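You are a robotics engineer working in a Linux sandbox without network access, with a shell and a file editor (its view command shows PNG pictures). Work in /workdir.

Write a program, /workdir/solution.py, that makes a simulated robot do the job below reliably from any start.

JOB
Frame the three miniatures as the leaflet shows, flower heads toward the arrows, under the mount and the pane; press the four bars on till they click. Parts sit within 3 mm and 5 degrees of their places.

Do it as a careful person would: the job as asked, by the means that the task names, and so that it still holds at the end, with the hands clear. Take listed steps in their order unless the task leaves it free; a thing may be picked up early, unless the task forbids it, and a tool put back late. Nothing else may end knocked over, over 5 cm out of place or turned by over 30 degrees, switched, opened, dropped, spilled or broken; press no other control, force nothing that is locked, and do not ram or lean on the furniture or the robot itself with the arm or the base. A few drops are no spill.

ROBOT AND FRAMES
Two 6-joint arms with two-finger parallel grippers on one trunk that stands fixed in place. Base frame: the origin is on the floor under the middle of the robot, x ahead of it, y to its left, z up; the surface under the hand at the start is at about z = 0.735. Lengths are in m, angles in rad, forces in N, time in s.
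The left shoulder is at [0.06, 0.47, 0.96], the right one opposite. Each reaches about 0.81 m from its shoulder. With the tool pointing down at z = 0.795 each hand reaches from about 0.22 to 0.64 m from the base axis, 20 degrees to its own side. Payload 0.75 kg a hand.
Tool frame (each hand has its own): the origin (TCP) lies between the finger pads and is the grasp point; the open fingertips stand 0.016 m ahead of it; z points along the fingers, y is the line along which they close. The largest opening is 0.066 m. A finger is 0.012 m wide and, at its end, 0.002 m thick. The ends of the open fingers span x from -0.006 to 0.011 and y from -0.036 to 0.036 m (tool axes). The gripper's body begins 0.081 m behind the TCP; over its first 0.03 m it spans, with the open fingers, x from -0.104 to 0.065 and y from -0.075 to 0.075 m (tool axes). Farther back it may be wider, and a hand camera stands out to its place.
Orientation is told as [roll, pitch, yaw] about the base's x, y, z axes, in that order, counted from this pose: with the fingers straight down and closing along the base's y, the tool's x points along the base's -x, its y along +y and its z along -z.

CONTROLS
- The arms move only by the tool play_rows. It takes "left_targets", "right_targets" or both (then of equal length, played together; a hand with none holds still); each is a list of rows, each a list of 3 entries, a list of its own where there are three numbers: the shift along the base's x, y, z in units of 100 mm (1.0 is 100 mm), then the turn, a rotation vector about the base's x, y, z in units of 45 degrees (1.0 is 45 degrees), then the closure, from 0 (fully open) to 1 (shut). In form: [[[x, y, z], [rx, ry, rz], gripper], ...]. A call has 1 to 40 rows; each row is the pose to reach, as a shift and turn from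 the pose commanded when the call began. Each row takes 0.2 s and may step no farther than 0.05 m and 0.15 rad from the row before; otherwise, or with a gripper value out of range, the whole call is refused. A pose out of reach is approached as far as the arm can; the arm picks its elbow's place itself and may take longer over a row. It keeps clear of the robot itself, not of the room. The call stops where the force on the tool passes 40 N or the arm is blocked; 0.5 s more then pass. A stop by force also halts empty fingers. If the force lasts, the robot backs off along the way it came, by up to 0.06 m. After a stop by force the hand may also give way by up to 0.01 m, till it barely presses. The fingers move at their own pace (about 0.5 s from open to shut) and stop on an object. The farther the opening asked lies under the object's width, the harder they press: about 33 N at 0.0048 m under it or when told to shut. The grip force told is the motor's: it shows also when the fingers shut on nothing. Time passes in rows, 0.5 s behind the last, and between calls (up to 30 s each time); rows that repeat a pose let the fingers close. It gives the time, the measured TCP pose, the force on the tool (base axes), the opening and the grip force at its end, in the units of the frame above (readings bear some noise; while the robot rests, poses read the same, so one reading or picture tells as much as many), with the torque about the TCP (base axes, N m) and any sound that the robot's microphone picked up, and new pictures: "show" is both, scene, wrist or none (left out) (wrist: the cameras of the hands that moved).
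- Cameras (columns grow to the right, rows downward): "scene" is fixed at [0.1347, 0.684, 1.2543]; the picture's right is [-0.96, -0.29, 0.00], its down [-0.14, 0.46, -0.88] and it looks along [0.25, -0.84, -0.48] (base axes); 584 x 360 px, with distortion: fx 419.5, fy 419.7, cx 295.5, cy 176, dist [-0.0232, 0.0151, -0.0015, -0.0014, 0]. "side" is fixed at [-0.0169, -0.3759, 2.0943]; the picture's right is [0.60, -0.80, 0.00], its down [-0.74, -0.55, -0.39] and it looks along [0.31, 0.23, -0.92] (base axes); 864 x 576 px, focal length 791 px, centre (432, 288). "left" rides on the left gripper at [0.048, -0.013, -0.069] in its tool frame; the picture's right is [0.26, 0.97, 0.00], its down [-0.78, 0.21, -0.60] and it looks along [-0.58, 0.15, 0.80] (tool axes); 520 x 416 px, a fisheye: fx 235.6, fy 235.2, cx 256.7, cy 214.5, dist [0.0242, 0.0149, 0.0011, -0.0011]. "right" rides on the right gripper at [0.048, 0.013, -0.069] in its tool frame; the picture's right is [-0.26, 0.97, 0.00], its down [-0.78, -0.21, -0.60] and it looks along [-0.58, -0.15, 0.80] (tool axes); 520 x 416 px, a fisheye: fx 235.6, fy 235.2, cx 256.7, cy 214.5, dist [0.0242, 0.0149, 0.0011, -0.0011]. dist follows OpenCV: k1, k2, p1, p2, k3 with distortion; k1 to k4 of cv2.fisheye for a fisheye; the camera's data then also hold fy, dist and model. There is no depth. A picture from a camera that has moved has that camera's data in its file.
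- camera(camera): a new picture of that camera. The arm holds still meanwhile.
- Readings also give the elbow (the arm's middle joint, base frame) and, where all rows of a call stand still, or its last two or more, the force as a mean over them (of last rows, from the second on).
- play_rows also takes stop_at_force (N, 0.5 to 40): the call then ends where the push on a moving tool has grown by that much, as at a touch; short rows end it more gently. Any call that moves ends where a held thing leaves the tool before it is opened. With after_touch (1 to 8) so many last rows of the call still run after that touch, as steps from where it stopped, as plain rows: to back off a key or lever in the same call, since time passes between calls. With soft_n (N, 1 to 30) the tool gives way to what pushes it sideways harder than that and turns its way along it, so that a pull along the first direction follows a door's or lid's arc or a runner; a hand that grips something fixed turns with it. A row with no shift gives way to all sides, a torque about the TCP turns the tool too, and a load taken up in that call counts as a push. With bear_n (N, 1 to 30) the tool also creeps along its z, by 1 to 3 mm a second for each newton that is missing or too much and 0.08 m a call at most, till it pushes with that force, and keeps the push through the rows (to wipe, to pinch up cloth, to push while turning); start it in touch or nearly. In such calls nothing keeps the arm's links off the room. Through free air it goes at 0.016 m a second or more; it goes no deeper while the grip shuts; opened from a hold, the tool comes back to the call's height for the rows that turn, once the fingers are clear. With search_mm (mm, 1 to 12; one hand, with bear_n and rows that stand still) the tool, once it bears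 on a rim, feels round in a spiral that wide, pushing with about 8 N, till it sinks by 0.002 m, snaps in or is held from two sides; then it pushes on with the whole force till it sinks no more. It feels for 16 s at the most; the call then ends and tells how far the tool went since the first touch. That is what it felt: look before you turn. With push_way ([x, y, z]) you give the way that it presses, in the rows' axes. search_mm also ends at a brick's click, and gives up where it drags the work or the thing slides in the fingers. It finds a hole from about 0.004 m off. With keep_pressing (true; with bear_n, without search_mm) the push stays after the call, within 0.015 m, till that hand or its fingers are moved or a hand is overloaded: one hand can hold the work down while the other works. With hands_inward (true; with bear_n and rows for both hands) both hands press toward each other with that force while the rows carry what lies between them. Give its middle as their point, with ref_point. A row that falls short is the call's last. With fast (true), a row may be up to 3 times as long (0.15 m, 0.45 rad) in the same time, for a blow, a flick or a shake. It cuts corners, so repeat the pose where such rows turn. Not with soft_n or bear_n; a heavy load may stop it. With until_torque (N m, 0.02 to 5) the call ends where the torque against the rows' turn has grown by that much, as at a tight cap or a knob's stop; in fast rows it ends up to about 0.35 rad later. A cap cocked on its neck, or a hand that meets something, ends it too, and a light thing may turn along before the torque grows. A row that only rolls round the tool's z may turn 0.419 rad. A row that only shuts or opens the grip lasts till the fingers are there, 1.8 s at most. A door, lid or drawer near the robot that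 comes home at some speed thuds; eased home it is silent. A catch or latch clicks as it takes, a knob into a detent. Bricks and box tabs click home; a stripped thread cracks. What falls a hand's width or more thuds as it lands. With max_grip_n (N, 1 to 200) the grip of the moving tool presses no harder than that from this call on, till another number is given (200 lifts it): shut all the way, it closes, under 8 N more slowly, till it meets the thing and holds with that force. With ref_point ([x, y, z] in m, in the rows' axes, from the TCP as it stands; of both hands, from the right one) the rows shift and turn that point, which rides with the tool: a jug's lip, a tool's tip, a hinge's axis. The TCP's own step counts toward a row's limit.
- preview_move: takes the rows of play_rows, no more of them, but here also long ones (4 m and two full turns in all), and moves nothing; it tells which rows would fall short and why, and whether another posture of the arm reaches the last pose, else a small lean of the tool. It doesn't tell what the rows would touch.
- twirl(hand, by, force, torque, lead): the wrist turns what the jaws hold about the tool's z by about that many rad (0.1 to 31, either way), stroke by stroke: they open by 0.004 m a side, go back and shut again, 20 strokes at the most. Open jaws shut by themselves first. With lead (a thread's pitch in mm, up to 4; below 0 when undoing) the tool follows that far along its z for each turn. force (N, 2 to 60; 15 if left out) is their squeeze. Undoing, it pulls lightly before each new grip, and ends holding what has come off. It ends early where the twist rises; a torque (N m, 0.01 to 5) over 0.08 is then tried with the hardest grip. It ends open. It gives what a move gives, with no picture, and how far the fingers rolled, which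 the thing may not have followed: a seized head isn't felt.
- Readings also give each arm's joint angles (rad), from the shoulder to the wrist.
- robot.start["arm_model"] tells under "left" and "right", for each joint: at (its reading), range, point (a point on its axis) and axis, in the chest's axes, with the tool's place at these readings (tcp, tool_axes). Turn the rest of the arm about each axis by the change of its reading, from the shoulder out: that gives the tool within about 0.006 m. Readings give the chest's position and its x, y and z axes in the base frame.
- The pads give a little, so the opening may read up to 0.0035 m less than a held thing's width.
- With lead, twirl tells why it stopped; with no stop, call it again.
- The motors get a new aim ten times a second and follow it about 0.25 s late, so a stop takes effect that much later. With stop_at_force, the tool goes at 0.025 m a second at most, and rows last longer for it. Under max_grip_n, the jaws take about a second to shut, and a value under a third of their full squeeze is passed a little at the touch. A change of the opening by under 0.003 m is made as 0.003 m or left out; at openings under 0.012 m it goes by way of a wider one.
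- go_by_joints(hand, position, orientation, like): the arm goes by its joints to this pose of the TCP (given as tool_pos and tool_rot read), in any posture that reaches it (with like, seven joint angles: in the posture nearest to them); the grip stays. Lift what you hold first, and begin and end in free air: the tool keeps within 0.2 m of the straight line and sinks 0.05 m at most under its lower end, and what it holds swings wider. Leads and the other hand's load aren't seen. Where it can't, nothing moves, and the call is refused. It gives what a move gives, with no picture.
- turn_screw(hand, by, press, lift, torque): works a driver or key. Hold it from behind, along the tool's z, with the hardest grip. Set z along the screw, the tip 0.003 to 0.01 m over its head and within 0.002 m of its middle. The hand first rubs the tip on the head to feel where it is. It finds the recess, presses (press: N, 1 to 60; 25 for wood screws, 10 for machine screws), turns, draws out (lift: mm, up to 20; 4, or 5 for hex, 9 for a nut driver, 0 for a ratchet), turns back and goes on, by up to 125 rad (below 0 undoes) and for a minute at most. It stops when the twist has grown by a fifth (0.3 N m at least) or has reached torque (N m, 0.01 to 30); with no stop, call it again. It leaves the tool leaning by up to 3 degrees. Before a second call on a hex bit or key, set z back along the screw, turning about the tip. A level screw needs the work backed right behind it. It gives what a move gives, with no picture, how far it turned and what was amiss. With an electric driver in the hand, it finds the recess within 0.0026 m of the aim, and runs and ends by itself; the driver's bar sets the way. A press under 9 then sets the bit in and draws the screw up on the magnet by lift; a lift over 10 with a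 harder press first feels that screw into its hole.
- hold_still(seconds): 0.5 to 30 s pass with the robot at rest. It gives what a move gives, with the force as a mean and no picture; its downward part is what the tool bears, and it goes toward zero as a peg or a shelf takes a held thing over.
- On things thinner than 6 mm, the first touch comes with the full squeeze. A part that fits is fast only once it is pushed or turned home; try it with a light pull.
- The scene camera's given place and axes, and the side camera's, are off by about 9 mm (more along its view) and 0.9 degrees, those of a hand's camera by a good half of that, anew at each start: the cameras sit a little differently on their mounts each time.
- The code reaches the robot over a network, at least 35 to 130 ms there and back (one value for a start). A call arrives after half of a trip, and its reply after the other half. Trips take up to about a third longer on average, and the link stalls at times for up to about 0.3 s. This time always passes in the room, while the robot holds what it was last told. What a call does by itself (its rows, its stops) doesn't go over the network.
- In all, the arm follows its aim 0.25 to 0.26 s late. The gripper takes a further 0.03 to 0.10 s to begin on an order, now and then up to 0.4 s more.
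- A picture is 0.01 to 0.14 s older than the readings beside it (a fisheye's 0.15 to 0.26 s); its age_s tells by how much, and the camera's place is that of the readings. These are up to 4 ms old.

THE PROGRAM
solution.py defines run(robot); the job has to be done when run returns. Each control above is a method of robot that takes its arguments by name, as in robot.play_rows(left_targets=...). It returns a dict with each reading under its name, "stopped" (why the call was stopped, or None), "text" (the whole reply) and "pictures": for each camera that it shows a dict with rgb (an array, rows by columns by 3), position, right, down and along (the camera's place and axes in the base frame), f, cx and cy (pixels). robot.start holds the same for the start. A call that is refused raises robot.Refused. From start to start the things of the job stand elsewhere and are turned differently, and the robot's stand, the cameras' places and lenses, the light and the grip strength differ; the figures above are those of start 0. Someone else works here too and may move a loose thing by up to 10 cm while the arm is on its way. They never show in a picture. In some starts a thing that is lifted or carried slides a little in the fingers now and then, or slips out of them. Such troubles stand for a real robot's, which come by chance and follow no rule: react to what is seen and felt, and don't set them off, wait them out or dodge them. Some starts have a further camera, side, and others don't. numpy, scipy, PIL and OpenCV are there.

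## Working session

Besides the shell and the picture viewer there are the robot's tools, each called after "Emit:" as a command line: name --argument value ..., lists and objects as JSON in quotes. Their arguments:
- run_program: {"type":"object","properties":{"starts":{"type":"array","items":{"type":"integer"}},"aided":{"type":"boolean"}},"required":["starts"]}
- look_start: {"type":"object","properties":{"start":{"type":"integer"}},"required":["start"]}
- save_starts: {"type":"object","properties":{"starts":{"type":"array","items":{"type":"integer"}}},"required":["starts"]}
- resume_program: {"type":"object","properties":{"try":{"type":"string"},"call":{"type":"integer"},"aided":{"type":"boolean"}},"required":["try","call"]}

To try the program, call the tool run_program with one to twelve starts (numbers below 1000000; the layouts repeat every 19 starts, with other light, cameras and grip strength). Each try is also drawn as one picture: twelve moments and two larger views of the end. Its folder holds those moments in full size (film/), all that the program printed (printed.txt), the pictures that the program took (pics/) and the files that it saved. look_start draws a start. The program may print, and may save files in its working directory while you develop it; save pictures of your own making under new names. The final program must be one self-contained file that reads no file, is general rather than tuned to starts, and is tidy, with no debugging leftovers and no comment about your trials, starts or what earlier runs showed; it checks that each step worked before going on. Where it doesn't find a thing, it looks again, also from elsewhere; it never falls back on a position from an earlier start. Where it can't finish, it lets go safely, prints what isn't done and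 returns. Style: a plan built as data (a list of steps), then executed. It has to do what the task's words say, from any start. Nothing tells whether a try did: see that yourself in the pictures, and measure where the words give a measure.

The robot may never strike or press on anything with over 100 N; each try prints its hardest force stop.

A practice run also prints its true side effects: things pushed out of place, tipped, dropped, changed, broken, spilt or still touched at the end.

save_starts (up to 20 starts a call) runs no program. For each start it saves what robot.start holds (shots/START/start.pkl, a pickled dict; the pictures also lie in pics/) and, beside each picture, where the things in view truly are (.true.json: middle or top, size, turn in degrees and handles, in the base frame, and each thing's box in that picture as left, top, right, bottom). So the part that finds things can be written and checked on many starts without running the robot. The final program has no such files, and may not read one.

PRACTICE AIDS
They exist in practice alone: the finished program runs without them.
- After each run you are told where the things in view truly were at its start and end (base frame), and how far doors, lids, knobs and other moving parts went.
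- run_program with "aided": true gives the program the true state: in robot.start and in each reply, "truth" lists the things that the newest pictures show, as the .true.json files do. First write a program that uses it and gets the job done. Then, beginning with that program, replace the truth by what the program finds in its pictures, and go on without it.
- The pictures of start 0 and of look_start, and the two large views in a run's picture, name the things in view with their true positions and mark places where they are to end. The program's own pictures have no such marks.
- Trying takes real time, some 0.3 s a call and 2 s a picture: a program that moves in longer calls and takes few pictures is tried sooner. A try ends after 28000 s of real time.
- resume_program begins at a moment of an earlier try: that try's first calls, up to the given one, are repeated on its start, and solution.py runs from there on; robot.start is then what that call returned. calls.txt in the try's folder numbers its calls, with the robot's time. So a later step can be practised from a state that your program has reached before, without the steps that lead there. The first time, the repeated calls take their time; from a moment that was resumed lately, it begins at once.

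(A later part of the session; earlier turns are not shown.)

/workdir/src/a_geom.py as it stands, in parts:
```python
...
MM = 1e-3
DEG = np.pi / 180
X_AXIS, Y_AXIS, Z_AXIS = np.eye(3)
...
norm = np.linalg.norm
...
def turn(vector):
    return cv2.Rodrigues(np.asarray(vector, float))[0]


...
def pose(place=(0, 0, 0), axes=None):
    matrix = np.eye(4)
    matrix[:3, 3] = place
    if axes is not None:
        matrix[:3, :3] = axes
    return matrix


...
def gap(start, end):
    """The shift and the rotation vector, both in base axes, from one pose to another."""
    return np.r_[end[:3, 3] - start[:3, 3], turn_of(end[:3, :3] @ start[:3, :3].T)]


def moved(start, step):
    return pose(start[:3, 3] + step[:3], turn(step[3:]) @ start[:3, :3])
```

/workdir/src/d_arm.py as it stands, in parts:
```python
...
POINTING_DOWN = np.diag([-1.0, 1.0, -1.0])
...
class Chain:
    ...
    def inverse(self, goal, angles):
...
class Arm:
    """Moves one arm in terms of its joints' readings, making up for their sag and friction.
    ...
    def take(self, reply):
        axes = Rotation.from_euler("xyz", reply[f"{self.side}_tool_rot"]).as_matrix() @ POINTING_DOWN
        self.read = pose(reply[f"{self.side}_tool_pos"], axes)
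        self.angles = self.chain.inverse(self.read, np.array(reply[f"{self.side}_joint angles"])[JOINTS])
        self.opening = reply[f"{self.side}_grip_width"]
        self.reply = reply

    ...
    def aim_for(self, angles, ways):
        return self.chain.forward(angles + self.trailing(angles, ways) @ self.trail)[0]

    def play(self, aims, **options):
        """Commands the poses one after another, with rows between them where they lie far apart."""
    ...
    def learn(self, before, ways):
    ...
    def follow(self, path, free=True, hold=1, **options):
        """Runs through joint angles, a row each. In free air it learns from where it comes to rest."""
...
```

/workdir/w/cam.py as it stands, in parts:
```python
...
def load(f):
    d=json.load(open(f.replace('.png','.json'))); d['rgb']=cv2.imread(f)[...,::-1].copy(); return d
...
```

```bash
cd /workdir; cat src/a_geom.py src/b_shapes.py
```

```text
import itertools
from dataclasses import dataclass

import cv2
import numpy as np
from scipy.ndimage import gaussian_filter1d
from scipy.spatial import ConvexHull
from scipy.spatial.transform import Rotation

MM = 1e-3
DEG = np.pi / 180
X_AXIS, Y_AXIS, Z_AXIS = np.eye(3)
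inv = np.linalg.inv
norm = np.linalg.norm


# ---------------------------------------------------------------- rigid motions

def turn(vector):
    return cv2.Rodrigues(np.asarray(vector, float))[0]


def turn_of(matrix):
    return Rotation.from_matrix(matrix[:3, :3]).as_rotvec()


def pose(place=(0, 0, 0), axes=None):
    matrix = np.eye(4)
    matrix[:3, 3] = place
    if axes is not None:
        matrix[:3, :3] = axes
    return matrix


def flat(x, y, z, yaw=0.0):
    return pose((x, y, z), turn(Z_AXIS * yaw))


def yaw_of(matrix):
    return np.arctan2(matrix[1, 0], matrix[0, 0])


def motion(six):
    """The pose made of a shift and a rotation vector."""
    return pose(six[:3], turn(six[3:]))


def six_of(matrix):
    return np.r_[matrix[:3, 3], turn_of(matrix)]


def carry(matrix, points):
    return np.asarray(points) @ matrix[:3, :3].T + matrix[:3, 3]


def unit(vectors):
    vectors = np.asarray(vectors, float)
    return vectors / np.maximum(norm(vectors, axis=-1, keepdims=True), 1e-12)


def squared_up(axes):
    left, _, right = np.linalg.svd(axes)
    return left @ right


def adjoint(matrix):
    axes = matrix[:3, :3]
    return np.block([[axes, np.cross(matrix[:3, 3], axes.T).T], [np.zeros((3, 3)), axes]])


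def spread(shift_mm, turn_deg, about=None):
    """Covariance of a small motion, given along the axes of the pose `about`."""
    sigma = np.r_[np.ones(3) * shift_mm * MM, np.ones(3) * turn_deg * DEG]
    change = np.eye(6) if about is None else adjoint(about)
    return change @ np.diag(sigma ** 2) @ change.T


def raised(matrix, height):
    return pose(Z_AXIS * height) @ matrix


def gap(start, end):
    """The shift and the rotation vector, both in base axes, from one pose to another."""
    return np.r_[end[:3, 3] - start[:3, 3], turn_of(end[:3, :3] @ start[:3, :3].T)]


def moved(start, step):
    return pose(start[:3, 3] + step[:3], turn(step[3:]) @ start[:3, :3])

# ---------------------------------------------------------------- shapes of the things

BRIGHT = unit([1, 1, 1])
DARK = -BRIGHT
WOODEN = unit([1, 0.2, -1])
GREENER = unit([-1, 0.15, 0.15])
TINTED = unit([-1, 0.7, 0.3])
GOLDEN = unit([1, 0.8, -0.6])
UNSEEN = np.zeros(3)


class Shape:
    """Edge samples and solid boxes of a rigid thing. Built in mm, kept in m.

    Each sample lies on the rim of a face. It has the colour step onto that face for the case that
    the rim is an outline, and for the case that the wall below the rim is in sight.
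    """

    def __init__(self):
        self.samples, self.boxes, self.edges = [], [], 0

    def edge(self, start, end, outward, outline, crease=None, drop=0.0, step=3.0, face=Z_AXIS):
        start, end = np.array(start, float), np.array(end, float)
        length = norm(end - start)
        trim = min(1.5, length / 4)
        count = max(1, round((length - 2 * trim) / step))
        crease = outline if crease is None else crease
        along = (end - start) / length
        for at in trim + (np.arange(count) + 0.5) * (length - 2 * trim) / count:
            self.samples.append(np.r_[(start + at * along) * MM, along, outward, face, outline, crease,
                                      drop * MM, length / count * MM, self.edges])
        self.edges += 1

    def rim(self, u0, u1, v0, v1, z, outline, crease=None, drop=0.0, step=3.0, hole=False, sides="uUvV"):
        """The chosen sides of a level rectangle, or of a rectangular hole."""
        lines = {"u": ((u0, v0), (u0, v1), -X_AXIS), "U": ((u1, v0), (u1, v1), X_AXIS),
                 "v": ((u0, v0), (u1, v0), -Y_AXIS), "V": ((u0, v1), (u1, v1), Y_AXIS)}
        for side in sides:
            start, end, outward = lines[side]
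            self.edge((*start, z), (*end, z), -outward if hole else outward, outline, crease, drop, step)

    def box(self, u0, u1, v0, v1, z0, z1):
        self.boxes.append(np.array([[u0, v0, z0], [u1, v1, z1]]) * MM)

    def done(self):
        table = np.array(self.samples)
        self.points, self.along, self.outward, self.face, self.outline, self.crease = (
            table[:, k:k + 3] for k in range(0, 18, 3))
        self.drop, self.spacing, self.edge_of = table[:, 18], table[:, 19], table[:, 20].astype(int)
        self.boxes = np.array(self.boxes).reshape(-1, 2, 3)
        return self

    def hides(self, eye, points, grow):
        """Which points lie behind the boxes (grown by a margin), seen from the eye."""
        way = points - eye
        way = np.where(np.abs(way) < 1e-9, 1e-9, way)[:, None]
        low, high = (self.boxes[:, 0] - grow - eye) / way, (self.boxes[:, 1] + grow - eye) / way
        enter, leave = np.minimum(low, high).max(2), np.maximum(low, high).min(2)
        return ((enter < leave) & (enter < 1) & (leave > 0)).any(1)


FRAME_DIMS = dict(length=112.35, width=47.25, wall=24.3, floor=13.1, spacer=18.7, rebate_u=96.0, rebate_v=31.0,
                  pitch=60.0, notch=13.0, pocket=21.8, label=20.1, label_z=13.55, arrow=12.0, base=1.9, tip=15.7)


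def frame_shape(length, width, wall, floor, spacer, rebate_u, rebate_v, pitch, notch, pocket, label, label_z,
                arrow, base, tip):
    """The frame: u runs to the right, v toward the arrows' tips, z up from the table."""
    shape = Shape()
    shape.box(-length, length, -width, width, 0, floor)
    middles = (-pitch, 0, pitch)
    cuts = [-length] + [middle + side * notch for middle in middles for side in (-1, 1)] + [length]
    for side, outer, inner in ((-1, "v", "V"), (1, "V", "v")):
        v0, v1 = sorted((side * rebate_v, side * width))
        for u0, u1 in zip(cuts[::2], cuts[1::2]):
            shape.box(u0, u1, v0, v1, floor, wall)
            shape.rim(u0, u1, v0, v1, wall, DARK, BRIGHT, wall, sides=outer)
            shape.rim(max(u0, -rebate_u), min(u1, rebate_u), v0, v1, wall, DARK, BRIGHT, wall - spacer, sides=inner)
            shape.rim(u0, u1, v0, v1, wall, UNSEEN, BRIGHT, wall - floor,
                      sides="u" * (u0 > -length) + "U" * (u1 < length))
        v0, v1 = sorted((side * pocket, side * rebate_v))
        for middle in middles:
            shape.rim(middle - notch, middle + notch, -width, width, floor, DARK, BRIGHT, floor, sides=outer)
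            for way, free in ((-1, "U"), (1, "u")):
                u0, u1 = sorted((middle + way * notch, middle + way * pocket))
                shape.box(u0, u1, v0, v1, floor, spacer)
                shape.rim(u0, u1, v0, v1, spacer, BRIGHT, BRIGHT, spacer - floor, sides=free)
                shape.rim(u0, u1, v0, v1, spacer, UNSEEN, BRIGHT, spacer - floor, sides=inner)
    for side, outer, inner in ((-1, "u", "U"), (1, "U", "u")):
        u0, u1 = sorted((side * rebate_u, side * length))
        shape.box(u0, u1, -rebate_v, rebate_v, floor, wall)
        shape.rim(u0, u1, -width, width, wall, DARK, BRIGHT, wall, sides=outer)
        shape.rim(u0, u1, -rebate_v, rebate_v, wall, DARK, BRIGHT, wall - spacer, sides=inner)
    cuts = [-rebate_u] + [middle + side * pocket for middle in middles for side in (-1, 1)] + [rebate_u]
    for u0, u1 in zip(cuts[::2], cuts[1::2]):
        shape.box(u0, u1, -rebate_v, rebate_v, floor, spacer)
        shape.rim(u0, u1, -pocket, pocket, spacer, UNSEEN, BRIGHT, spacer - floor,
                  sides="u" * (u0 > -rebate_u) + "U" * (u1 < rebate_u))
    for middle in middles:
        shape.rim(middle - label, middle + label, -label, label, label_z, BRIGHT)
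        corners = np.array([(middle - arrow, base, label_z), (middle + arrow, base, label_z), (middle, tip, label_z)])
        for start, end in zip(corners, np.roll(corners, -1, 0)):
            shape.edge(start, end, unit(np.cross(end - start, Z_AXIS)), DARK, step=2)
    for u, v in itertools.product((-1, 1), repeat=2):
        for pin_u, pin_v in ((85 * u, 37 * v), (102 * u, 15 * v)):
            shape.box(pin_u - 3, pin_u + 3, pin_v - 3, pin_v + 3, wall, wall + 6.5)
    return shape.done()


def board_shape(u=140.0, v=125.0, top=6.0):
    shape = Shape()
    shape.box(-u, u, -v, v, 0, top)
    shape.rim(-u, u, -v, v, top, WOODEN, WOODEN, top, step=6)
    return shape.done()


def miniature_shape(half=21.0, top=6.0):
    shape = Shape()
    shape.box(-half, half, -half, half, 0, top)
    shape.rim(-half, half, -half, half, top, BRIGHT, BRIGHT, step=1.5)
    return shape.done()


def mount_shape(u=95.0, v=30.0, top=2.0, window=18.0, pitch=60.0):
    shape = Shape()
    shape.rim(-u, u, -v, v, top, GREENER, UNSEEN)
    shape.rim(-u, u, -v, v, 0, UNSEEN, GREENER)
    cuts = [-u]
    for middle in (-pitch, 0, pitch):
        shape.rim(middle - window, middle + window, -window, window, top, GREENER, UNSEEN, hole=True, step=2)
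        shape.rim(middle - window, middle + window, -window, window, 0, UNSEEN, GREENER, hole=True, step=2)
        cuts += [middle - window, middle + window]
    for u0, u1 in zip(cuts[::2], cuts[1::2] + [u]):
        shape.box(u0, u1, -window, window, 0, top)
    shape.box(-u, u, -v, -window, 0, top)
    shape.box(-u, u, window, v, 0, top)
    return shape.done()


def pane_shape(u=95.0, v=30.0, top=2.0):
    shape = Shape()
    shape.rim(-u, u, -v, v, top, TINTED, UNSEEN, step=2)
    shape.rim(-u, u, -v, v, 0, UNSEEN, TINTED, step=2)
    return shape.done()


def bar_shape(u, v=10.5, top=13.0, gold=7.0, shoulder=9.5):
    shape = Shape()
    shape.box(-u, u, -v, v, 0, shoulder)
    shape.box(-u, u, -gold, gold, shoulder, top)
    step = 3 if u > 50 else 2
    shape.rim(-u, u, -gold, gold, top, GOLDEN, sides="vV", step=step)
    shape.rim(-u, u, -gold, gold, top, unit([0.5, 0.4, -1]), GOLDEN, sides="uU", step=1)
    shape.rim(-u, u, -v, v, shoulder, DARK, UNSEEN, sides="vV", step=step)
    shape.rim(-u, u, -v, v, 0, UNSEEN, DARK, sides="vV", step=step)
    shape.rim(-u, u, -v, v, 0, UNSEEN, DARK, sides="uU", step=1.5)
    return shape.done()



FINGERTIPS = np.array([3.8, 0.0, 16.0]) * MM
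FINGER_SOLIDS = [np.array(corners) * MM for corners in (
    [(8.9, 0.2, 16), (-1.3, 0, 16), (18.4, 25.7, -36), (18.4, 5.2, -36), (-37.6, 10, -84), (-37.6, 28, -84)],
    [(x, y, z) for x, z in ((26.7, -45.2), (21.3, -39.9), (14, -39.9), (26.7, -52.7), (-37.6, -84)) for y in (8.2, 28)],
    [(x, y, z) for x, z in ((18, -49), (26, -81), (-37, -81)) for y in (12, 28)])]
PALM_SOLID = np.array(list(itertools.product((-60, 40), (-75, 75), (-78.3, -120)))) * MM


def fingers_shape(opening):
    """The outlines of both fingers as the hand's camera sees them, in the tool's frame."""
    shape = Shape()
    facing = unit([0.5, 0, -0.8])
    for side in (-1, 1):
        near, far, back, belly = (np.array([x, side * (opening / MM / 2 + y), z]) for x, y, z in (
            (8.9, 0.2, 16), (-1.3, 0, 16), (14.9, 16.3, -16.8), (-19.8, 5.1, -35)))
        shape.edge(near, back, unit([0.3, side, 0.4]), DARK, step=1.7, face=facing)
        shape.edge(far, belly, unit([-0.3, -side, 0]), DARK, step=1.7, face=facing)
        shape.edge(near, far, -side * Y_AXIS, DARK, step=1.5, face=facing)
    return shape.done()
```

```bash
cd /workdir; cat src/c_track.py src/d_arm.py; cat w/dev.py w/mk.sh w/x1.py
```

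```text
# ---------------------------------------------------------------- fitting shapes to a hand camera's picture

@dataclass
class Fit:
    """A shape's pose in the camera, what the picture tells about it, and how much of it was found."""
    pose: np.ndarray
    information: np.ndarray
    found: int
    share: float
    error: float


class Lens:
    """A hand's fisheye camera: its projection and its place in the tool's frame."""

    def __init__(self, picture, tool):
        self.focal = np.array([picture["f"], picture.get("fy", picture["f"])])
        self.centre = np.array([picture["cx"], picture["cy"]])
        self.bend = np.r_[np.asarray(picture["dist"])[3::-1], 1.0]
        axes = squared_up(np.array([picture["right"], picture["down"], picture["along"]]).T)
        self.nominal = self.mount = inv(tool) @ pose(picture["position"], axes)
        height, width = picture["rgb"].shape[:2]
        grid = np.stack(np.meshgrid(np.arange(width), np.arange(height)), -1)
        radius = norm(grid - self.centre, axis=2)
        lit = cv2.blur(picture["rgb"].max(2), (5, 5)) > 20
        self.circle = radius < np.percentile(radius[lit], 99.9) - 5
        self.circle[:2] = self.circle[-2:] = self.circle[:, :2] = self.circle[:, -2:] = False
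        self.all_rays = self.rays(grid).astype(np.float32)
        self.masks = {}

    def project(self, points):
        off_axis = np.hypot(points[..., 0], points[..., 1])
        angle = np.arctan2(off_axis, points[..., 2])
        scale = angle * np.polyval(self.bend, angle ** 2) / np.maximum(off_axis, 1e-12)
        return points[..., :2] * scale[..., None] * self.focal + self.centre

    def rays(self, pixels):
        bent = (np.asarray(pixels, float) - self.centre) / self.focal
        angle = length = norm(bent, axis=-1, keepdims=True)
        for _ in range(6):
            angle = length / np.polyval(self.bend, angle ** 2)
        return np.concatenate([unit(bent) * np.sin(angle), np.cos(angle)], -1)

    def calibrate(self, rgb, opening):
        """Finds where the camera truly sits from the fingers' outlines. Tells whether they were found."""
        tool = inv(self.nominal)
        fit = View(self, rgb).fit(fingers_shape(opening), tool, spread([4, 4, 9], 0.4, self.nominal), least=6)
        if fit.share > 0.7:
            self.mount, self.masks = inv(fit.pose), {}
        return fit.share > 0.7

    def covered(self, corners, margin):
        """The pixels behind the convex hull of some points, given in the camera's frame."""
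        planes = ConvexHull(np.vstack([np.zeros(3), unit(corners)])).equations
        planes = planes[np.abs(planes[:, 3]) < 1e-9, :3].astype(np.float32)
        inside = np.full(self.circle.shape, len(planes) > 0)
        for plane in planes:
            inside &= self.all_rays @ plane < margin / self.focal[0]
        return inside

    def beside_fingers(self, opening):
        key = round(opening / (0.4 * MM))
        if key not in self.masks:
            solids = [(solid + Y_AXIS * key * 0.2 * MM) * [1, side, 1] for solid in FINGER_SOLIDS for side in (-1, 1)]
            hidden = [self.covered(carry(inv(self.mount), solid), 3) for solid in solids + [PALM_SOLID]]
            self.masks[key] = self.circle & ~np.any(hidden, 0)
        return self.masks[key]


class View:
    """One picture of a hand camera. With an opening given, the fingers are masked."""

    def __init__(self, lens, rgb, opening=None):
        self.lens, self.project = lens, lens.project
        self.rgb = rgb.astype(np.float32)
        self.clear = lens.circle if opening is None else lens.beside_fingers(opening)
        self.slopes = None

    def shows(self, pixels):
        height, width = self.clear.shape
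        at = np.rint(pixels).astype(int)
        return self.clear[at[..., 1].clip(0, height - 1), at[..., 0].clip(0, width - 1)]

    def colours(self, pixels):
        pixels = pixels.astype(np.float32)
        return cv2.remap(self.rgb, pixels, None, cv2.INTER_CUBIC, borderMode=cv2.BORDER_REPLICATE)

    def rates(self, at, points):
        """Pixels of the points of a thing at the pose `at`, and their rates with its small motions."""
        seen = carry(at, points)
        pixels = self.project(seen)
        by_shift = np.stack([self.project(seen + 1e-5 * axis) - pixels for axis in at[:3, :3].T], -1) / 1e-5
        return pixels, np.concatenate([by_shift, np.cross(points[:, None], by_shift)], -1)

    def edges(self, shape, at, hiders):
        """The samples in sight: indices, pixels, normals onto their faces, colour steps and weights."""
        eye = inv(at)[:3, 3]
        to_eye = eye - shape.points
        walled = (to_eye * shape.outward).sum(1) > 0
        contrast = np.where(walled[:, None], shape.crease, shape.outline)
        pixels, rates = self.rates(at, shape.points)
        tangent, outward, down = ((rates[..., :3] @ way[..., None])[..., 0]
                                  for way in (shape.along, shape.outward, -shape.face))
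        normal = unit(tangent[:, ::-1] * [1, -1])
        normal *= -np.sign((normal * outward).sum(1, keepdims=True))
        wall = np.abs((down * normal).sum(1)) * shape.drop
        keep = contrast.any(1) & self.shows(pixels) & ((unit(to_eye) * shape.face).sum(1) > 0.1)
        keep &= ~(walled & (wall > 0.4) & (wall < 2.0))
        index = np.flatnonzero(keep)
        index = index[~shape.hides(eye, shape.points[index] + 0.1 * MM * unit(to_eye[index]), -0.02 * MM)]
        for other, other_at in hiders:
            into = inv(other_at) @ at
            index = index[~other.hides(carry(into, eye), carry(into, shape.points[index]), 0.8 * MM)]
        weight = np.minimum(1, norm(tangent[index], axis=1) * shape.spacing[index] / 4)
        return index, pixels[index], normal[index], contrast[index], weight

    def steps(self, pixels, normal, contrast, reach, least):
        """Offsets and strengths of the three best colour steps across each sample."""
        across = np.arange(-reach - 2, reach + 2.01, 0.5)
        line = pixels[:, None] + normal[:, None] * across[:, None]
        beside = 1.2 * (normal[:, ::-1] * [1, -1])[:, None]
        colour = sum(self.colours(line + side * beside) for side in (-1, 0, 1)) / 3
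        rise = 2 * gaussian_filter1d((colour * contrast[:, None]).sum(2), 1.2, axis=1, order=1, mode="nearest")
        before, here, after = rise[:, 3:-5], rise[:, 4:-4], rise[:, 5:-3]
        peak = (here > before) & (here >= after) & (here > least) & self.shows(line[:, 4:-4])
        offset = across[4:-4] + 0.25 * (before - after) / np.minimum(before - 2 * here + after, -1e-6)
        best = np.argsort(-(here * peak), 1)[:, :3]
        return np.take_along_axis(offset, best, 1), np.take_along_axis(here * peak, best, 1)

    def refine(self, shape, at, expected, doubt, hiders=(), reaches=(5, 3, 2), least=3.0):
        """Moves the shape onto the edges near it, weighed against where it was expected."""
        prior = inv(doubt)
        for reach in reaches:
            index, pixels, normal, contrast, weight = self.edges(shape, at, hiders)
            if len(index) < 8:
                return Fit(at, np.zeros((6, 6)), 0, 0.0, 9.0)
            offsets, strength = self.steps(pixels, normal, contrast, reach, least)
            trust = np.minimum(strength / (4 * least), 1) * np.sqrt(strength / (strength[:, :1] + 1e-6))
            for scale in reach * np.array([0.6, 0.4, 0.3, 0.25]):
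                now, rates = self.rates(at, shape.points[index])
                rows = (normal[:, None] @ rates)[:, 0]
                misses = offsets - ((now - pixels) * normal).sum(1, keepdims=True)
                votes = trust / (1 + (misses / scale) ** 2) ** 2
                miss = np.take_along_axis(misses, votes.argmax(1)[:, None], 1)[:, 0]
                pull = rows.T * (weight * votes.max(1)) / (0.6 + scale / 2) ** 2
                information = pull @ rows
                step = np.linalg.solve(information + prior, pull @ miss - prior @ six_of(inv(expected) @ at))
                at = at @ motion(step)
        good = (np.abs(miss) < 1) & (votes.max(1) > 0.02)
        error = float(np.sqrt(np.mean(miss[good] ** 2))) if good.any() else 9.0
        return Fit(at, information, int(weight[good].sum()), float(weight[good].sum() / weight.sum()), error)

    def guesses(self, shape, at, doubt, hiders, least, count=5):
        """The poses within the doubt that match the picture's coarse edges best."""
        index, pixels, normal, contrast, _ = self.edges(shape, at, hiders)
        if len(index) < 8:
            return []
        some = np.unique(np.linspace(0, len(index) - 1, 160).astype(int))
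        pixels, normal, contrast = pixels[some], normal[some], contrast[some]
        rates = self.rates(at, shape.points[index[some]])[1]
        root = np.linalg.cholesky(doubt)
        _, sizes, ways = np.linalg.svd((rates @ root).reshape(-1, 6), full_matrices=False)
        sizes /= np.sqrt(len(some))
        if sizes[0] < 1.5:
            return []
        if self.slopes is None:
            soft = cv2.GaussianBlur(self.rgb, (0, 0), 1.5)
            self.slopes = np.concatenate(np.gradient(soft, axis=(1, 0)), 2) * self.clear[..., None]
        trials = int(np.clip(3 * np.prod(np.maximum(1, 1.5 * sizes)), 200, 12000))
        draws = 1.25 * np.random.default_rng(0).standard_normal((trials, 6)) * (sizes > 1.2)
        moves = draws @ ways @ root.T
        spots = np.rint(pixels + np.einsum("nij,mj->mni", rates, moves)).astype(int)
        height, width = self.clear.shape
        wanted = (normal[:, :, None] * contrast[:, None]).reshape(-1, 6).astype(np.float32)
        slopes = self.slopes[spots[..., 1].clip(0, height - 1), spots[..., 0].clip(0, width - 1)]
        score = np.tanh(np.einsum("mnk,nk->mn", slopes, wanted) / (2.5 * least)).mean(1) - 0.004 * (draws ** 2).sum(1)
        chosen = []
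        for k in np.argsort(-score)[:60]:
            if all(norm((draws[k] - draws[j]) * sizes) > 4 for j in chosen):
                chosen.append(k)
        return [at @ motion(moves[k]) for k in chosen[:count]]

    def fit(self, shape, expected, doubt, hiders=(), least=3.0):
        """The best fit of a shape that is expected at a pose in the camera, with a covariance."""
        starts = [expected] + self.guesses(shape, expected, doubt, hiders, least)
        fits = [self.refine(shape, at, expected, doubt, hiders, least=least) for at in starts]
        best = max(fits, key=lambda fit: fit.found * fit.share * (1.5 - fit.error))
        return self.refine(shape, best.pose, expected, doubt, hiders, (2, 2), least)


# ---------------------------------------------------------------- the arms

FULL_OPENING = 66 * MM
POINTING_DOWN = np.diag([-1.0, 1.0, -1.0])
JOINTS = [0, 1, 3, 4, 5, 6]


class Chain:
    """An arm's kinematics, as its readings have them."""

    def __init__(self, start, side):
        model, chest = start["arm_model"][side], np.array(start["chest position"])
        self.home = np.array(model["at"])[JOINTS]
        self.pivots = np.array(model["point"])[JOINTS] + chest
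        self.axes = unit(np.array(model["axis"])[JOINTS])
        self.ranges = np.array(model["range"])[JOINTS]
        self.tool = pose(model["tcp"] + chest, squared_up(np.array(model["tool_axes"]).T))

    def forward(self, angles):
        """The tool's pose, and the rates of its place and turn (base axes) with the joints."""
        link, pivots, axes = np.eye(4), [], []
        for pivot, axis, angle in zip(self.pivots, self.axes, angles - self.home):
            pivots.append(carry(link, pivot))
            axes.append(link[:3, :3] @ axis)
            swing = turn(axis * angle)
            link = link @ pose(pivot - swing @ pivot, swing)
        tool = link @ self.tool
        return tool, np.vstack([np.cross(axes, tool[:3, 3] - pivots).T, np.transpose(axes)])

    def inverse(self, goal, angles):
        for _ in range(25):
            tool, rates = self.forward(angles)
            step = np.linalg.solve(rates.T @ rates + 1e-6 * np.eye(6), rates.T @ gap(tool, goal))
            angles = angles + step / max(1, np.abs(step).max() / 0.4)
            if np.abs(step).max() < 1e-4:
                break
        return angles


class Arm:
    """Moves one arm in terms of its joints' readings, making up for their sag and friction.

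    A joint trails its command by an amount that depends on the way it slides. A small Kalman filter
    learns the unknown offset of the commanded pose, each joint's sag and each joint's friction.
    """

    def __init__(self, robot, side):
        self.robot, self.side = robot, side
        self.chain = Chain(robot.start, side)
        self.take(robot.start)
        self.aim, self.closure = self.read, 1 - self.opening / FULL_OPENING
        self.trail = np.r_[0, 0, 8, 0, 0, 0, 0, -19, -6, 0, 0, 0, 2.8, 18, 7, 2.8, 3.5, 3.5] * 1e-3
        self.trail_doubt = np.diag((np.r_[2, 2, 3, 15, 15, 3, 1, 5, 4, 2, 3, 1, 1, 3, 2, 1, 1.5, 1] * 1e-3) ** 2)

    def take(self, reply):
        axes = Rotation.from_euler("xyz", reply[f"{self.side}_tool_rot"]).as_matrix() @ POINTING_DOWN
        self.read = pose(reply[f"{self.side}_tool_pos"], axes)
        self.angles = self.chain.inverse(self.read, np.array(reply[f"{self.side}_joint angles"])[JOINTS])
        self.opening = reply[f"{self.side}_grip_width"]
        self.reply = reply

    def trailing(self, angles, ways):
        """The map from the learnt values to how far the joints trail while they slide these ways."""
        tool, rates = self.chain.forward(angles)
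        offset = np.block([[np.eye(3), np.zeros((3, 3))], [np.zeros((3, 3)), tool[:3, :3]]])
        return np.hstack([-np.linalg.solve(rates, offset), np.eye(6), np.diag(ways)])

    def aim_for(self, angles, ways):
        return self.chain.forward(angles + self.trailing(angles, ways) @ self.trail)[0]

    def play(self, aims, **options):
        """Commands the poses one after another, with rows between them where they lie far apart."""
        rows, last = [], self.aim
        for aim in aims:
            step = gap(last, aim)
            count = int(max(norm(step[:3]) / 0.045, norm(step[3:]) / 0.14)) + 1
            rows += [moved(last, step * k / count) for k in range(1, count + 1)]
            last = aim
        for first in range(0, len(rows), 40):
            batch = rows[first:first + 40]
            steps = [gap(self.aim, row) for row in batch]
            targets = [[list(step[:3] * 10), list(step[3:] / (45 * DEG)), self.closure] for step in steps]
            self.take(self.robot.play_rows(**{f"{self.side}_targets": targets}, **options))
            self.aim = batch[-1]
            if self.reply["stopped"]:
                self.aim = self.aim_for(self.angles, np.zeros(6))
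                self.trail_doubt[:6, :6] += spread(8, 1)
                return False
        return True

    def learn(self, before, ways):
        swing = np.abs(self.angles - before)
        self.trail_doubt[6:12, 6:12] += np.diag(0.001 ** 2 + (swing.max() * np.r_[2, 10, 10, 3, 5, 2] * 1e-3) ** 2)
        self.trail_doubt[12:, 12:] += np.diag((0.02 + 0.2 * swing.max()) ** 2 * self.trail[12:] ** 2)
        rows = self.trailing(self.angles, ways)
        surprise = self.chain.inverse(self.aim, self.angles) - self.angles - rows @ self.trail
        noise = np.where(np.abs(ways) > 0.9, 0.001 + 0.1 * np.minimum(swing, 0.02), 2 * self.trail[12:] + 0.003)
        gain = self.trail_doubt @ rows.T @ inv(rows @ self.trail_doubt @ rows.T + np.diag(noise ** 2))
        self.trail = self.trail + gain @ surprise
        self.trail_doubt = self.trail_doubt - gain @ rows @ self.trail_doubt

    def follow(self, path, free=True, hold=1, **options):
        """Runs through joint angles, a row each. In free air it learns from where it comes to rest."""
        before, aims = self.angles, []
        for last, angles in zip([before] + path[:-1], path):
            ways = np.clip((angles - last) / 2e-4, -1, 1)
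            aims.append(self.aim_for(angles, ways))
        arrived = self.play(aims + aims[-1:] * hold, **options)
        if arrived and free:
            self.learn(before, ways)
        return arrived
import sys,pickle,glob,time,json; sys.path.insert(0,'/workdir/w')
for f in sorted(glob.glob('/workdir/src/[a-y]_*.py')): exec(compile(open(f).read(),f,'exec'))
np.set_printoptions(suppress=True,precision=2,linewidth=200)
from kin import rmat,Kin,J6
def campose(d): return pose(d['position'],squared_up(np.array([d['right'],d['down'],d['along']]).T))
def draw(v,items,s=2,gamma=.7):
    im=cv2.resize((255*(v.rgb[...,::-1].clip(0,255)/255)**gamma).astype(np.uint8),None,fx=s,fy=s,interpolation=cv2.INTER_CUBIC)
    m=cv2.resize(v.clear.astype(np.uint8),None,fx=s,fy=s,interpolation=cv2.INTER_NEAREST)
    cv2.drawContours(im,cv2.findContours(m,cv2.RETR_LIST,cv2.CHAIN_APPROX_NONE)[0],-1,(255,120,0),1)
    for it in items:
        sh,at=it[:2]; hid=it[2] if len(it)>2 else ()
        idx,px,n,c,w=v.edges(sh,at,hid)
        if not len(idx): continue
        o,st=v.steps(px,n,c,2,1.0); ok=((np.abs(o)<.7)&(st>0)).any(1)
        for p,k in zip(px,ok): cv2.circle(im,tuple(np.rint(((p+.5)*s-.5)*16).astype(int)),16 if s>1.5 else 8,(0,255,0) if k else (0,0,255),-1,cv2.LINE_AA,4)
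    return im
def sheet(ims,out,cols=3):
    ims=list(ims)
    while len(ims)%cols and len(ims)>cols: ims.append(ims[0]*0)
    cv2.imwrite(out,np.vstack([np.hstack(ims[k:k+cols]) for k in range(0,len(ims),cols)]))
def toolpose(r,h): return pose(r[h+'_tool_pos'],rmat(r[h+'_tool_rot']))
def lenses(st):
    o={}
    for h in('left','right'):
        o[h]=Lens(st['pictures'][h],toolpose(st,h)); assert o[h].calibrate(st['pictures'][h]['rgb'],st[h+'_grip_width'])
    return o
#!/bin/bash
# mk.sh test.py : solution.py = sources + test
cd /workdir; python3 - "$@" <<'P'
import sys,glob,re
s='\n\n\n'.join(open(f).read().strip() for f in sorted(glob.glob('src/[a-y]_*.py'))+sys.argv[1:])+'\n'
open('solution.py','w').write(re.sub(r'\n{4,}','\n\n\n',s))
P
python3 -c "import ast;ast.parse(open('/workdir/solution.py').read())"
import pickle
def down(x,y,z,yaw,tilt=0): return pose((x,y,z),turn(Z_AXIS*yaw*DEG)@turn(Y_AXIS*tilt*DEG)@POINTING_DOWN)
def line(a,goal,step=.03,turnstep=.12):
    d=gap(a.read,goal); n=int(max(norm(d[:3])/step,norm(d[3:])/turnstep))+1; q=a.angles; path=[]
    for k in range(1,n+1): q=a.chain.inverse(moved(a.read,d*k/n),q); path.append(q)
    return path
def run(robot):
    np.set_printoptions(suppress=True,precision=1,linewidth=200)
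    a=Arm(robot,'right'); l=Arm(robot,'left'); log=[]; rng=np.random.default_rng(0)
    def keep(tag,goal): log.append((tag,goal,a.aim,a.read,a.angles,a.trail.copy(),{k:v for k,v in a.reply.items() if k!='pictures'}))
    l.follow(line(l,down(.3,.4,1.0,0)))
    for g in (down(.36,-.2,.95,-40),down(.42,-.1,.9,-90),down(.42,-.1,.85,-90)):
        for k in range(2):
            a.follow(line(a,g)); keep('big',g); print('big',gap(a.read,g)*1e3,a.trail*1e3)
    base=g
    for mode in('all','relax','sparse','sparse-relax'):
        errs=[]
        for n in range(12):
            g=moved(base,np.r_[rng.uniform(-3,3,3)*MM,0,0,rng.uniform(-.01,.01)]); e=[]
            for it in range(5):
                d=gap(a.read,g); J=a.chain.forward(a.angles)[1]
                if 'sparse' in mode:
                    W=1/np.r_[.25*MM,.25*MM,.7*MM,.008,.008,.003]; best=None
                    for m in itertools.product((0,1),repeat=6):
                        m=np.array(m,bool); dq=np.zeros(6)
                        if m.any(): dq[m]=np.linalg.lstsq(J[:,m]*W[:,None],d*W,rcond=None)[0]
                        c=(((J@dq-d)*W)**2).sum()+m@np.r_[2,2,2,.4,.4,.2]
                        if best is None or c<best[0]: best=(c,dq)
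                    dq=best[1]
                else: dq=np.linalg.solve(J,d)
                q0=a.angles; a.follow([q0+dq*k/2 for k in(1,2)]); keep(mode,g)
                if 'relax' in mode: a.play([a.aim_for(a.angles,np.zeros(6))]); keep(mode+' r',g)
                e.append(gap(a.read,g))
            p=a.read; a.take(robot.hold_still(seconds=2)); keep('wait',g); e.append(gap(p,a.read)); errs.append(e)
        print(mode); print(np.sqrt((np.array(errs)**2).mean(0))*1e3)
    # contact
    a.closure=1.; a.follow(line(a,down(.3,-.1,.85,-90))); a.follow(line(a,down(.3,-.1,.775,-90),.01))
    a.follow(line(a,down(.3,-.1,.765,-90),.003))
    q=a.angles; J=a.chain.forward(q)[1]; dq=np.linalg.solve(J,[0,0,-1,0,0,0]); 
    for z in np.arange(2,24,2)*MM:
        a.follow([q+dq*z],free=False); keep('touch',None); print(z,a.read[:3,3]*1e3,(a.chain.inverse(a.aim,a.angles)-a.angles-a.trailing(a.angles,np.zeros(6))@a.trail)*1e3,a.reply['right_contact_force'],a.reply['right_wrist_torque'])
    q=a.angles; tau=a.chain.forward(q)[1].T@[0,0,-1,0,0,0]; print(tau*1e3)
    for F in list(range(0,31,3))+[20,10,0]:
        a.play([a.aim_for(q+tau*F/np.r_[80,80,80,10,10,10]*[1,1,1,0,0,0],np.zeros(6))]*2); keep('press',F); print(F,a.read[:3,3]*1e3,(a.chain.inverse(a.aim,a.angles)-a.angles-a.trailing(a.angles,np.zeros(6))@a.trail)*1e3,a.reply['right_contact_force'],a.reply['right_wrist_torque'],a.reply['stopped'])
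        if a.reply['stopped']: break
    for F in (5,15,25):
        r=robot.play_rows(right_targets=[[[0,0,0],[0,0,0],1]]*10,bear_n=F); a.take(r); print(r['text'][:900])
    pickle.dump(log,open('log.pkl','wb'))
```

View /workdir/start0/pics/000_scene.png

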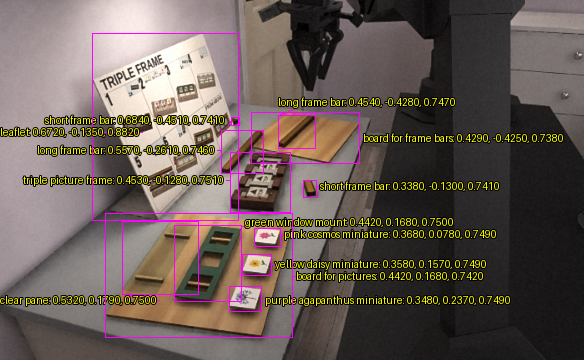

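View /workdir/start0/pics/000_side.png

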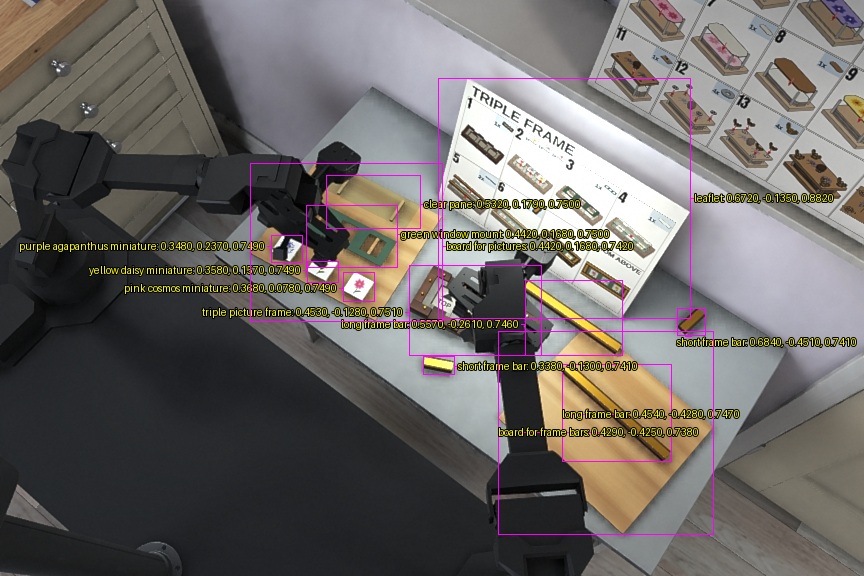

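```bash
cd /workdir; head -40 w/truth.txt; python3 -c "
import pickle
L=pickle.load(open('runs/004_start1/log.pkl','rb'))
for t in L[0][2]['truth']: print(t)
L=pickle.load(open('runs/005_start7/log.pkl','rb'))
print([l[-1]['text'] for l in L if l[-1].get('stopped')])
"; ls runs/004_start1 runs/004_start1/pics | head -40; cat w/ba.py
```

```text
--- 0
triple picture frame         [0.453, -0.128, 0.751] [0.225, 0.095, 0.031] -82.0 0 [0.735, 0.766] 
pink cosmos miniature        [0.368, 0.078, 0.749] [0.042, 0.042, 0.006] -83.0 0 [0.746, 0.752] 
purple agapanthus miniature  [0.348, 0.237, 0.749] [0.042, 0.042, 0.006] -83.0 0 [0.746, 0.752] 
yellow daisy miniature       [0.358, 0.157, 0.749] [0.042, 0.042, 0.006] -83.0 0 [0.746, 0.752] 
green window mount           [0.442, 0.168, 0.75] [0.19, 0.06, 0.002] -83.0 0 [0.749, 0.751] 
clear pane                   [0.532, 0.179, 0.75] [0.19, 0.06, 0.002] -83.0 0 [0.749, 0.751] 
long frame bar               [0.557, -0.261, 0.746] [0.225, 0.021, 0.013] -92.0 2 [0.735, 0.757] 
long frame bar               [0.454, -0.428, 0.747] [0.225, 0.021, 0.013] -97.0 0 [0.741, 0.754] 
short frame bar              [0.684, -0.451, 0.741] [0.021, 0.052, 0.013] -102.0 0 [0.735, 0.748] 
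short frame bar              [0.338, -0.13, 0.741] [0.021, 0.052, 0.013] 25.0 0 [0.735, 0.748] 
board for frame bars         [0.429, -0.425, 0.738] [0.28, 0.25, 0.006] -97.0 0 [0.735, 0.741] 
leaflet                      [0.672, -0.135, 0.882] [0.42, 0.121, 0.295] -90.0 0 [0.735, 1.03] 
board for pictures           [0.442, 0.168, 0.742] [0.28, 0.25, 0.014] -83.0 0 [0.735, 0.749] 
--- 1
triple picture frame         [0.404, -0.03, 0.751] [0.225, 0.095, 0.031] -85.0 0 [0.735, 0.766] 
pink cosmos miniature        [0.327, 0.173, 0.749] [0.042, 0.042, 0.006] -83.0 0 [0.746, 0.752] 
purple agapanthus miniature  [0.308, 0.331, 0.749] [0.042, 0.042, 0.006] -83.0 0 [0.746, 0.752] 
yellow daisy miniature       [0.318, 0.252, 0.749] [0.042, 0.042, 0.006] -83.0 0 [0.746, 0.752] 
green window mount           [0.402, 0.262, 0.75] [0.19, 0.06, 0.002] -83.0 0 [0.749, 0.751] 
clear pane                   [0.491, 0.272, 0.75] [0.19, 0.06, 0.002] -83.0 0 [0.749, 0.751] 
long frame bar               [0.496, -0.154, 0.746] [0.225, 0.021, 0.013] 89.0 2 [0.735, 0.757] 
long frame bar               [0.4, -0.317, 0.747] [0.225, 0.021, 0.013] -96.0 0 [0.741, 0.754] 
short frame bar              [0.293, -0.298, 0.747] [0.021, 0.052, 0.013] 72.0 0 [0.741, 0.754] 
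short frame bar              [0.277, -0.182, 0.747] [0.021, 0.052, 0.013] -142.0 0 [0.741, 0.754] 
board for frame bars         [0.375, -0.314, 0.738] [0.28, 0.25, 0.006] -96.0 0 [0.735, 0.741] 
board for pictures           [0.402, 0.262, 0.742] [0.28, 0.25, 0.014] -83.0 0 [0.735, 0.749] 
leaflet                      [0.622, -0.035, 0.882] [0.42, 0.121, 0.295] -90.0 0 [0.735, 1.03] 
--- 2
triple picture frame         [0.416, -0.122, 0.751] [0.225, 0.095, 0.031] -86.0 0 [0.735, 0.766] 
pink cosmos miniature        [0.306, 0.08, 0.749] [0.042, 0.042, 0.006] -89.0 0 [0.746, 0.752] 
purple agapanthus miniature  [0.302, 0.24, 0.749] [0.042, 0.042, 0.006] -89.0 0 [0.746, 0.752] 
yellow daisy miniature       [0.304, 0.16, 0.749] [0.042, 0.042, 0.006] -89.0 0 [0.746, 0.752] 
green window mount           [0.389, 0.162, 0.75] [0.19, 0.06, 0.002] -89.0 0 [0.749, 0.751] 
clear pane                   [0.479, 0.164, 0.75] [0.19, 0.06, 0.002] -89.0 0 [0.749, 0.751] 
long frame bar               [0.553, -0.5, 0.746] [0.225, 0.021, 0.013] -129.0 3 [0.735, 0.757] 
long frame bar               [0.425, -0.438, 0.747] [0.225, 0.021, 0.013] -93.0 0 [0.741, 0.754] 
short frame bar              [0.289, -0.076, 0.741] [0.021, 0.052, 0.013] -170.0 0 [0.735, 0.748] 
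short frame bar              [0.323, -0.3, 0.747] [0.021, 0.052, 0.013] 102.0 0 [0.741, 0.754] 
board for frame bars         [0.4, -0.437, 0.738] [0.28, 0.25, 0.006] -93.0 0 [0.735, 0.741] 
{'name': 'triple picture frame', 'centre': [0.404, -0.03, 0.751], 'size': [0.225, 0.095, 0.031], 'yaw': -85.0, 'tilt': 0, 'foot_top_z': [0.735, 0.766]}
{'name': 'pink cosmos miniature', 'centre': [0.327, 0.173, 0.749], 'size': [0.042, 0.042, 0.006], 'yaw': -83.0, 'tilt': 0, 'foot_top_z': [0.746, 0.752]}
{'name': 'purple agapanthus miniature', 'centre': [0.308, 0.331, 0.749], 'size': [0.042, 0.042, 0.006], 'yaw': -83.0, 'tilt': 0, 'foot_top_z': [0.746, 0.752]}
{'name': 'yellow daisy miniature', 'centre': [0.318, 0.252, 0.749], 'size': [0.042, 0.042, 0.006], 'yaw': -83.0, 'tilt': 0, 'foot_top_z': [0.746, 0.752]}
{'name': 'green window mount', 'centre': [0.402, 0.262, 0.75], 'size': [0.19, 0.06, 0.002], 'yaw': -83.0, 'tilt': 0, 'foot_top_z': [0.749, 0.751]}
{'name': 'clear pane', 'centre': [0.491, 0.272, 0.75], 'size': [0.19, 0.06, 0.002], 'yaw': -83.0, 'tilt': 0, 'foot_top_z': [0.749, 0.751]}
{'name': 'long frame bar', 'centre': [0.496, -0.154, 0.746], 'size': [0.225, 0.021, 0.013], 'yaw': 89.0, 'tilt': 2, 'foot_top_z': [0.735, 0.757]}
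{'name': 'long frame bar', 'centre': [0.4, -0.317, 0.747], 'size': [0.225, 0.021, 0.013], 'yaw': -96.0, 'tilt': 0, 'foot_top_z': [0.741, 0.754]}
{'name': 'short frame bar', 'centre': [0.293, -0.298, 0.747], 'size': [0.021, 0.052, 0.013], 'yaw': 72.0, 'tilt': 0, 'foot_top_z': [0.741, 0.754]}
{'name': 'short frame bar', 'centre': [0.277, -0.182, 0.747], 'size': [0.021, 0.052, 0.013], 'yaw': -142.0, 'tilt': 0, 'foot_top_z': [0.741, 0.754]}
{'name': 'board for frame bars', 'centre': [0.375, -0.314, 0.738], 'size': [0.28, 0.25, 0.006], 'yaw': -96.0, 'tilt': 0, 'foot_top_z': [0.735, 0.741]}
{'name': 'board for pictures', 'centre': [0.402, 0.262, 0.742], 'size': [0.28, 0.25, 0.014], 'yaw': -83.0, 'tilt': 0, 'foot_top_z': [0.735, 0.749]}
{'name': 'leaflet', 'centre': [0.622, -0.035, 0.882], 'size': [0.42, 0.121, 0.295], 'yaw': -90.0, 'tilt': 0, 'foot_top_z': [0.735, 1.03]}
["t: 529.9\nleft_tool_pos: [0.2972, 0.3989, 1.0055]\nleft_tool_rot: [-0.009, -0.038, 0.002]\nleft_contact_force: [-0.4, 0.0, 1.3]\nleft_wrist_torque: [0.02, -0.01, -0.03]\nleft_grip_width: 0.0659\nleft_finger_force: 0.0\nleft_joint angles: [0.293, -0.377, 0.0, 2.135, -0.002, 1.346, 0.293]\nleft_elbow: [0.0071, 0.4861, 1.2608]\nright_tool_pos: [0.3015, -0.1021, 0.7502]\nright_tool_rot: [0.002, 0.003, -1.56]\nright_contact_force: [1.1, 1.5, -0.6]\nright_wrist_torque: [0.2, -0.07, -0.03]\nright_grip_width: 0.0\nright_finger_force: 0.1\nright_joint angles: [0.99, 0.648, 0.0, 1.714, 0.002, 0.775, 2.546]\nright_elbow: [0.186, -0.2788, 1.163]\nright joints allow a turn about the tool's z of: [0.524, -5.585]\nchest position: [0.0001, 0.0, 0.9601]\nchest axes: [[1.0, 0.0, -0.0001], [0.0, 1.0, -0.0001], [0.0001, 0.0001, 1.0]]\nstops so far: 1, the hardest at 51 N\nstopped in row 2 (right hand): the force on the tool passed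 its limit at 51 N (the readings are from after the stop); the commanded pose is now the measured one"]
runs/004_start1:
calls.txt
film
film.png
log.pkl
pics
printed.txt
solution.py

runs/004_start1/pics:
000_left.json
000_left.png
000_right.json
000_right.png
000_scene.json
000_scene.png
000_side.json
000_side.png
002_left.json
002_left.png
003_left.json
003_left.png
005_left.json
005_left.png
006_left.json
006_left.png
007_left.json
007_left.png
009_left.json
009_left.png
010_left.json
010_left.png
011_left.json
011_left.png
013_left.json
013_left.png
014_left.json
014_left.png
015_left.json
015_left.png
# generic edge bundle adjustment: shapes depend on params, one pose per view group
def measure(v,sh,at,hid,reach,least=3.):
    idx,px,n,c,w=v.edges(sh,at,hid)
    if len(idx)==0: return idx,px,n,w
    o,st=v.steps(px,n,c,reach,least)
    k=(st/(1+(o/(reach*.7))**2)).argmax(1)[:,None]; o=np.take_along_axis(o,k,1)[:,0]; st=np.take_along_axis(st,k,1)[:,0]
    ok=st>0
    return idx[ok],(px+n*o[:,None])[ok],n[ok],(w*np.minimum(1,st/(4*least)))[ok]
def bundle(views,poses,build,par,sig,prior=None,reaches=(6,4,3,2,2),least=3.,free=None,hid=None):
    """views: list of (View, pose index, build args); poses: list of poses (thing in camera); prior(k,pose)->(six residual, information)"""
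    names=[k for k in par if free is None or k in free]; p0=dict(par); par=dict(par); P=len(names)
    for reach in reaches:
        cache={}
        def shp(a,k=None):
            if (a,k) not in cache:
                q=dict(par)
                if k: q[k]+=1e-4
                cache[a,k]=build(*a,**q)
            return cache[a,k]
        M=[measure(v,shp(a),poses[k],hid[i] if hid else (),reach,least) for i,(v,k,a) in enumerate(views)]
        D=[np.stack([(shp(a,nm).points[m[0]]-shp(a).points[m[0]])/1e-4 for nm in names],-1) for (v,k,a),m in zip(views,M)]
        dp=np.zeros(P)
        for it in range(5):
            H=np.zeros((P+6*len(poses),)*2); g=np.zeros(len(H)); allr=[]
            for (v,k,a),(idx,tgt,n,w),d in zip(views,M,D):
                if len(idx)==0: allr.append(np.zeros(0)); continue
                px,rt=v.rates(poses[k],shp(a).points[idx]+d@dp); rows=(n[:,None]@rt)[:,0]
                r=((tgt-px)*n).sum(1); J=np.c_[np.einsum('ni,nip->np',rows[:,:3],d),rows]; ww=w/(1+(r/(reach*.3))**2)**2/.5**2
                ii=np.r_[:P,P+6*k:P+6*k+6]; H[np.ix_(ii,ii)]+=(J.T*ww)@J; g[ii]+=(J.T*ww)@r; allr.append(r)
            s=np.array([sig.get(k,sig['*']) for k in names]); H[:P,:P]+=np.diag(1/s**2); g[:P]-=(np.array([par[k]-p0[k] for k in names])+dp)/s**2
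            for k in range(len(poses)):
                e,I=prior(k,poses[k]) if prior else (np.zeros(6),np.eye(6)*1e2)
                ii=slice(P+6*k,P+6*k+6); H[ii,ii]+=I; g[ii]-=I@e
            x=np.linalg.solve(H,g); dp+=x[:P]
            for k in range(len(poses)): poses[k]=poses[k]@motion(x[P+6*k:P+6*k+6])
        for k,d in zip(names,dp): par[k]+=float(d)
        r=np.concatenate(allr); print('reach',reach,'n',len(r),'median',round(float(np.median(np.abs(r))),3),'<.5',round(float((np.abs(r)<.5).mean()),3))
    sd=np.sqrt(np.diag(inv(H)))[:P]
    print({k:(round(float(par[k]),2),round(float(s),2)) for k,s in zip(names,sd)})
    E={}
    for (v,k,a),m,r in zip(views,M,allr):
        for e,x in zip(shp(a).edge_of[m[0]],r): E.setdefault(int(e),[]).append(x)
    return par,E
```

```bash
cd /workdir; cat > w/x2.py <<'E'
import pickle
def down(x,y,z,yaw,tilt=0): return pose((x,y,z),turn(Z_AXIS*yaw*DEG)@turn(Y_AXIS*tilt*DEG)@POINTING_DOWN)
def line(a,goal,step=.03,turnstep=.12):
    d=gap(a.read,goal); n=int(max(norm(d[:3])/step,norm(d[3:])/turnstep))+1; q=a.angles; path=[]
    for k in range(1,n+1): q=a.chain.inverse(moved(a.read,d*k/n),q); path.append(q)
    return path
def run(robot):
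    import time
    np.set_printoptions(suppress=True,precision=2,linewidth=200)
    a=Arm(robot,'right'); l=Arm(robot,'left'); log=[]; rng=np.random.default_rng(0)
    def keep(tag,goal): log.append((tag,goal,a.aim,a.read,a.angles,a.trail.copy(),{k:v for k,v in a.reply.items() if k!='pictures'}))
    l.follow(line(l,down(.3,.4,1.0,0)))
    for g in (down(.36,-.2,.95,-40),down(.42,-.1,.9,-90),down(.42,-.1,.85,-90)):
        for k in range(2):
            a.follow(line(a,g)); keep('big',g)
    base=g; print(a.trail*1e3)
    for mode in('hold6','ramp','d20','d20slow','d10'):
        errs=[]; bias=np.zeros(6); t0=time.time()
        for n in range(8):
            g=moved(base,np.r_[rng.uniform(-3,3,3)*MM,0,0,rng.uniform(-.01,.01)]); e=[]
            for it in range(4):
                q0=a.angles; q=a.chain.inverse(g,q0)
                if mode=='hold6': a.follow([q0+(q-q0)*k/2 for k in(1,2)],hold=6)
                elif mode=='ramp':
                    ways=np.clip((q-q0)/2e-4,-1,1); s=a.aim; d=gap(s,a.aim_for(q,ways))
                    a.play([moved(s,d*k) for k in (.4,.6,.75,.85,.92,.97,1,1,1)]); a.learn(q0,ways)
                else:
                    N=10 if mode=='d10' else 20; rep=2 if mode=='d20slow' else 1
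                    amps=np.linspace(1.6 if rep==1 else 1.3,.5,N-1)*(-1)**np.arange(N-1)
                    aims=[a.aim_for(q+bias,np.ones(6)*m) for m in np.r_[amps,0] for _ in range(rep)]
                    a.play(aims); bias+=(q-a.angles)*(1 if n==0 else .7)
                keep(mode,g); e.append(gap(a.read,g))
            p=a.read; a.take(robot.hold_still(seconds=2)); keep('wait',g); e.append(gap(p,a.read)); errs.append(e)
        print(mode,time.time()-t0,bias*1e3); print(np.sqrt((np.array(errs)[1:]**2).mean(0))*1e3)
    pickle.dump(log,open('log.pkl','wb'))
E
w/mk.sh w/x2.py
```

```text
(no output)
```

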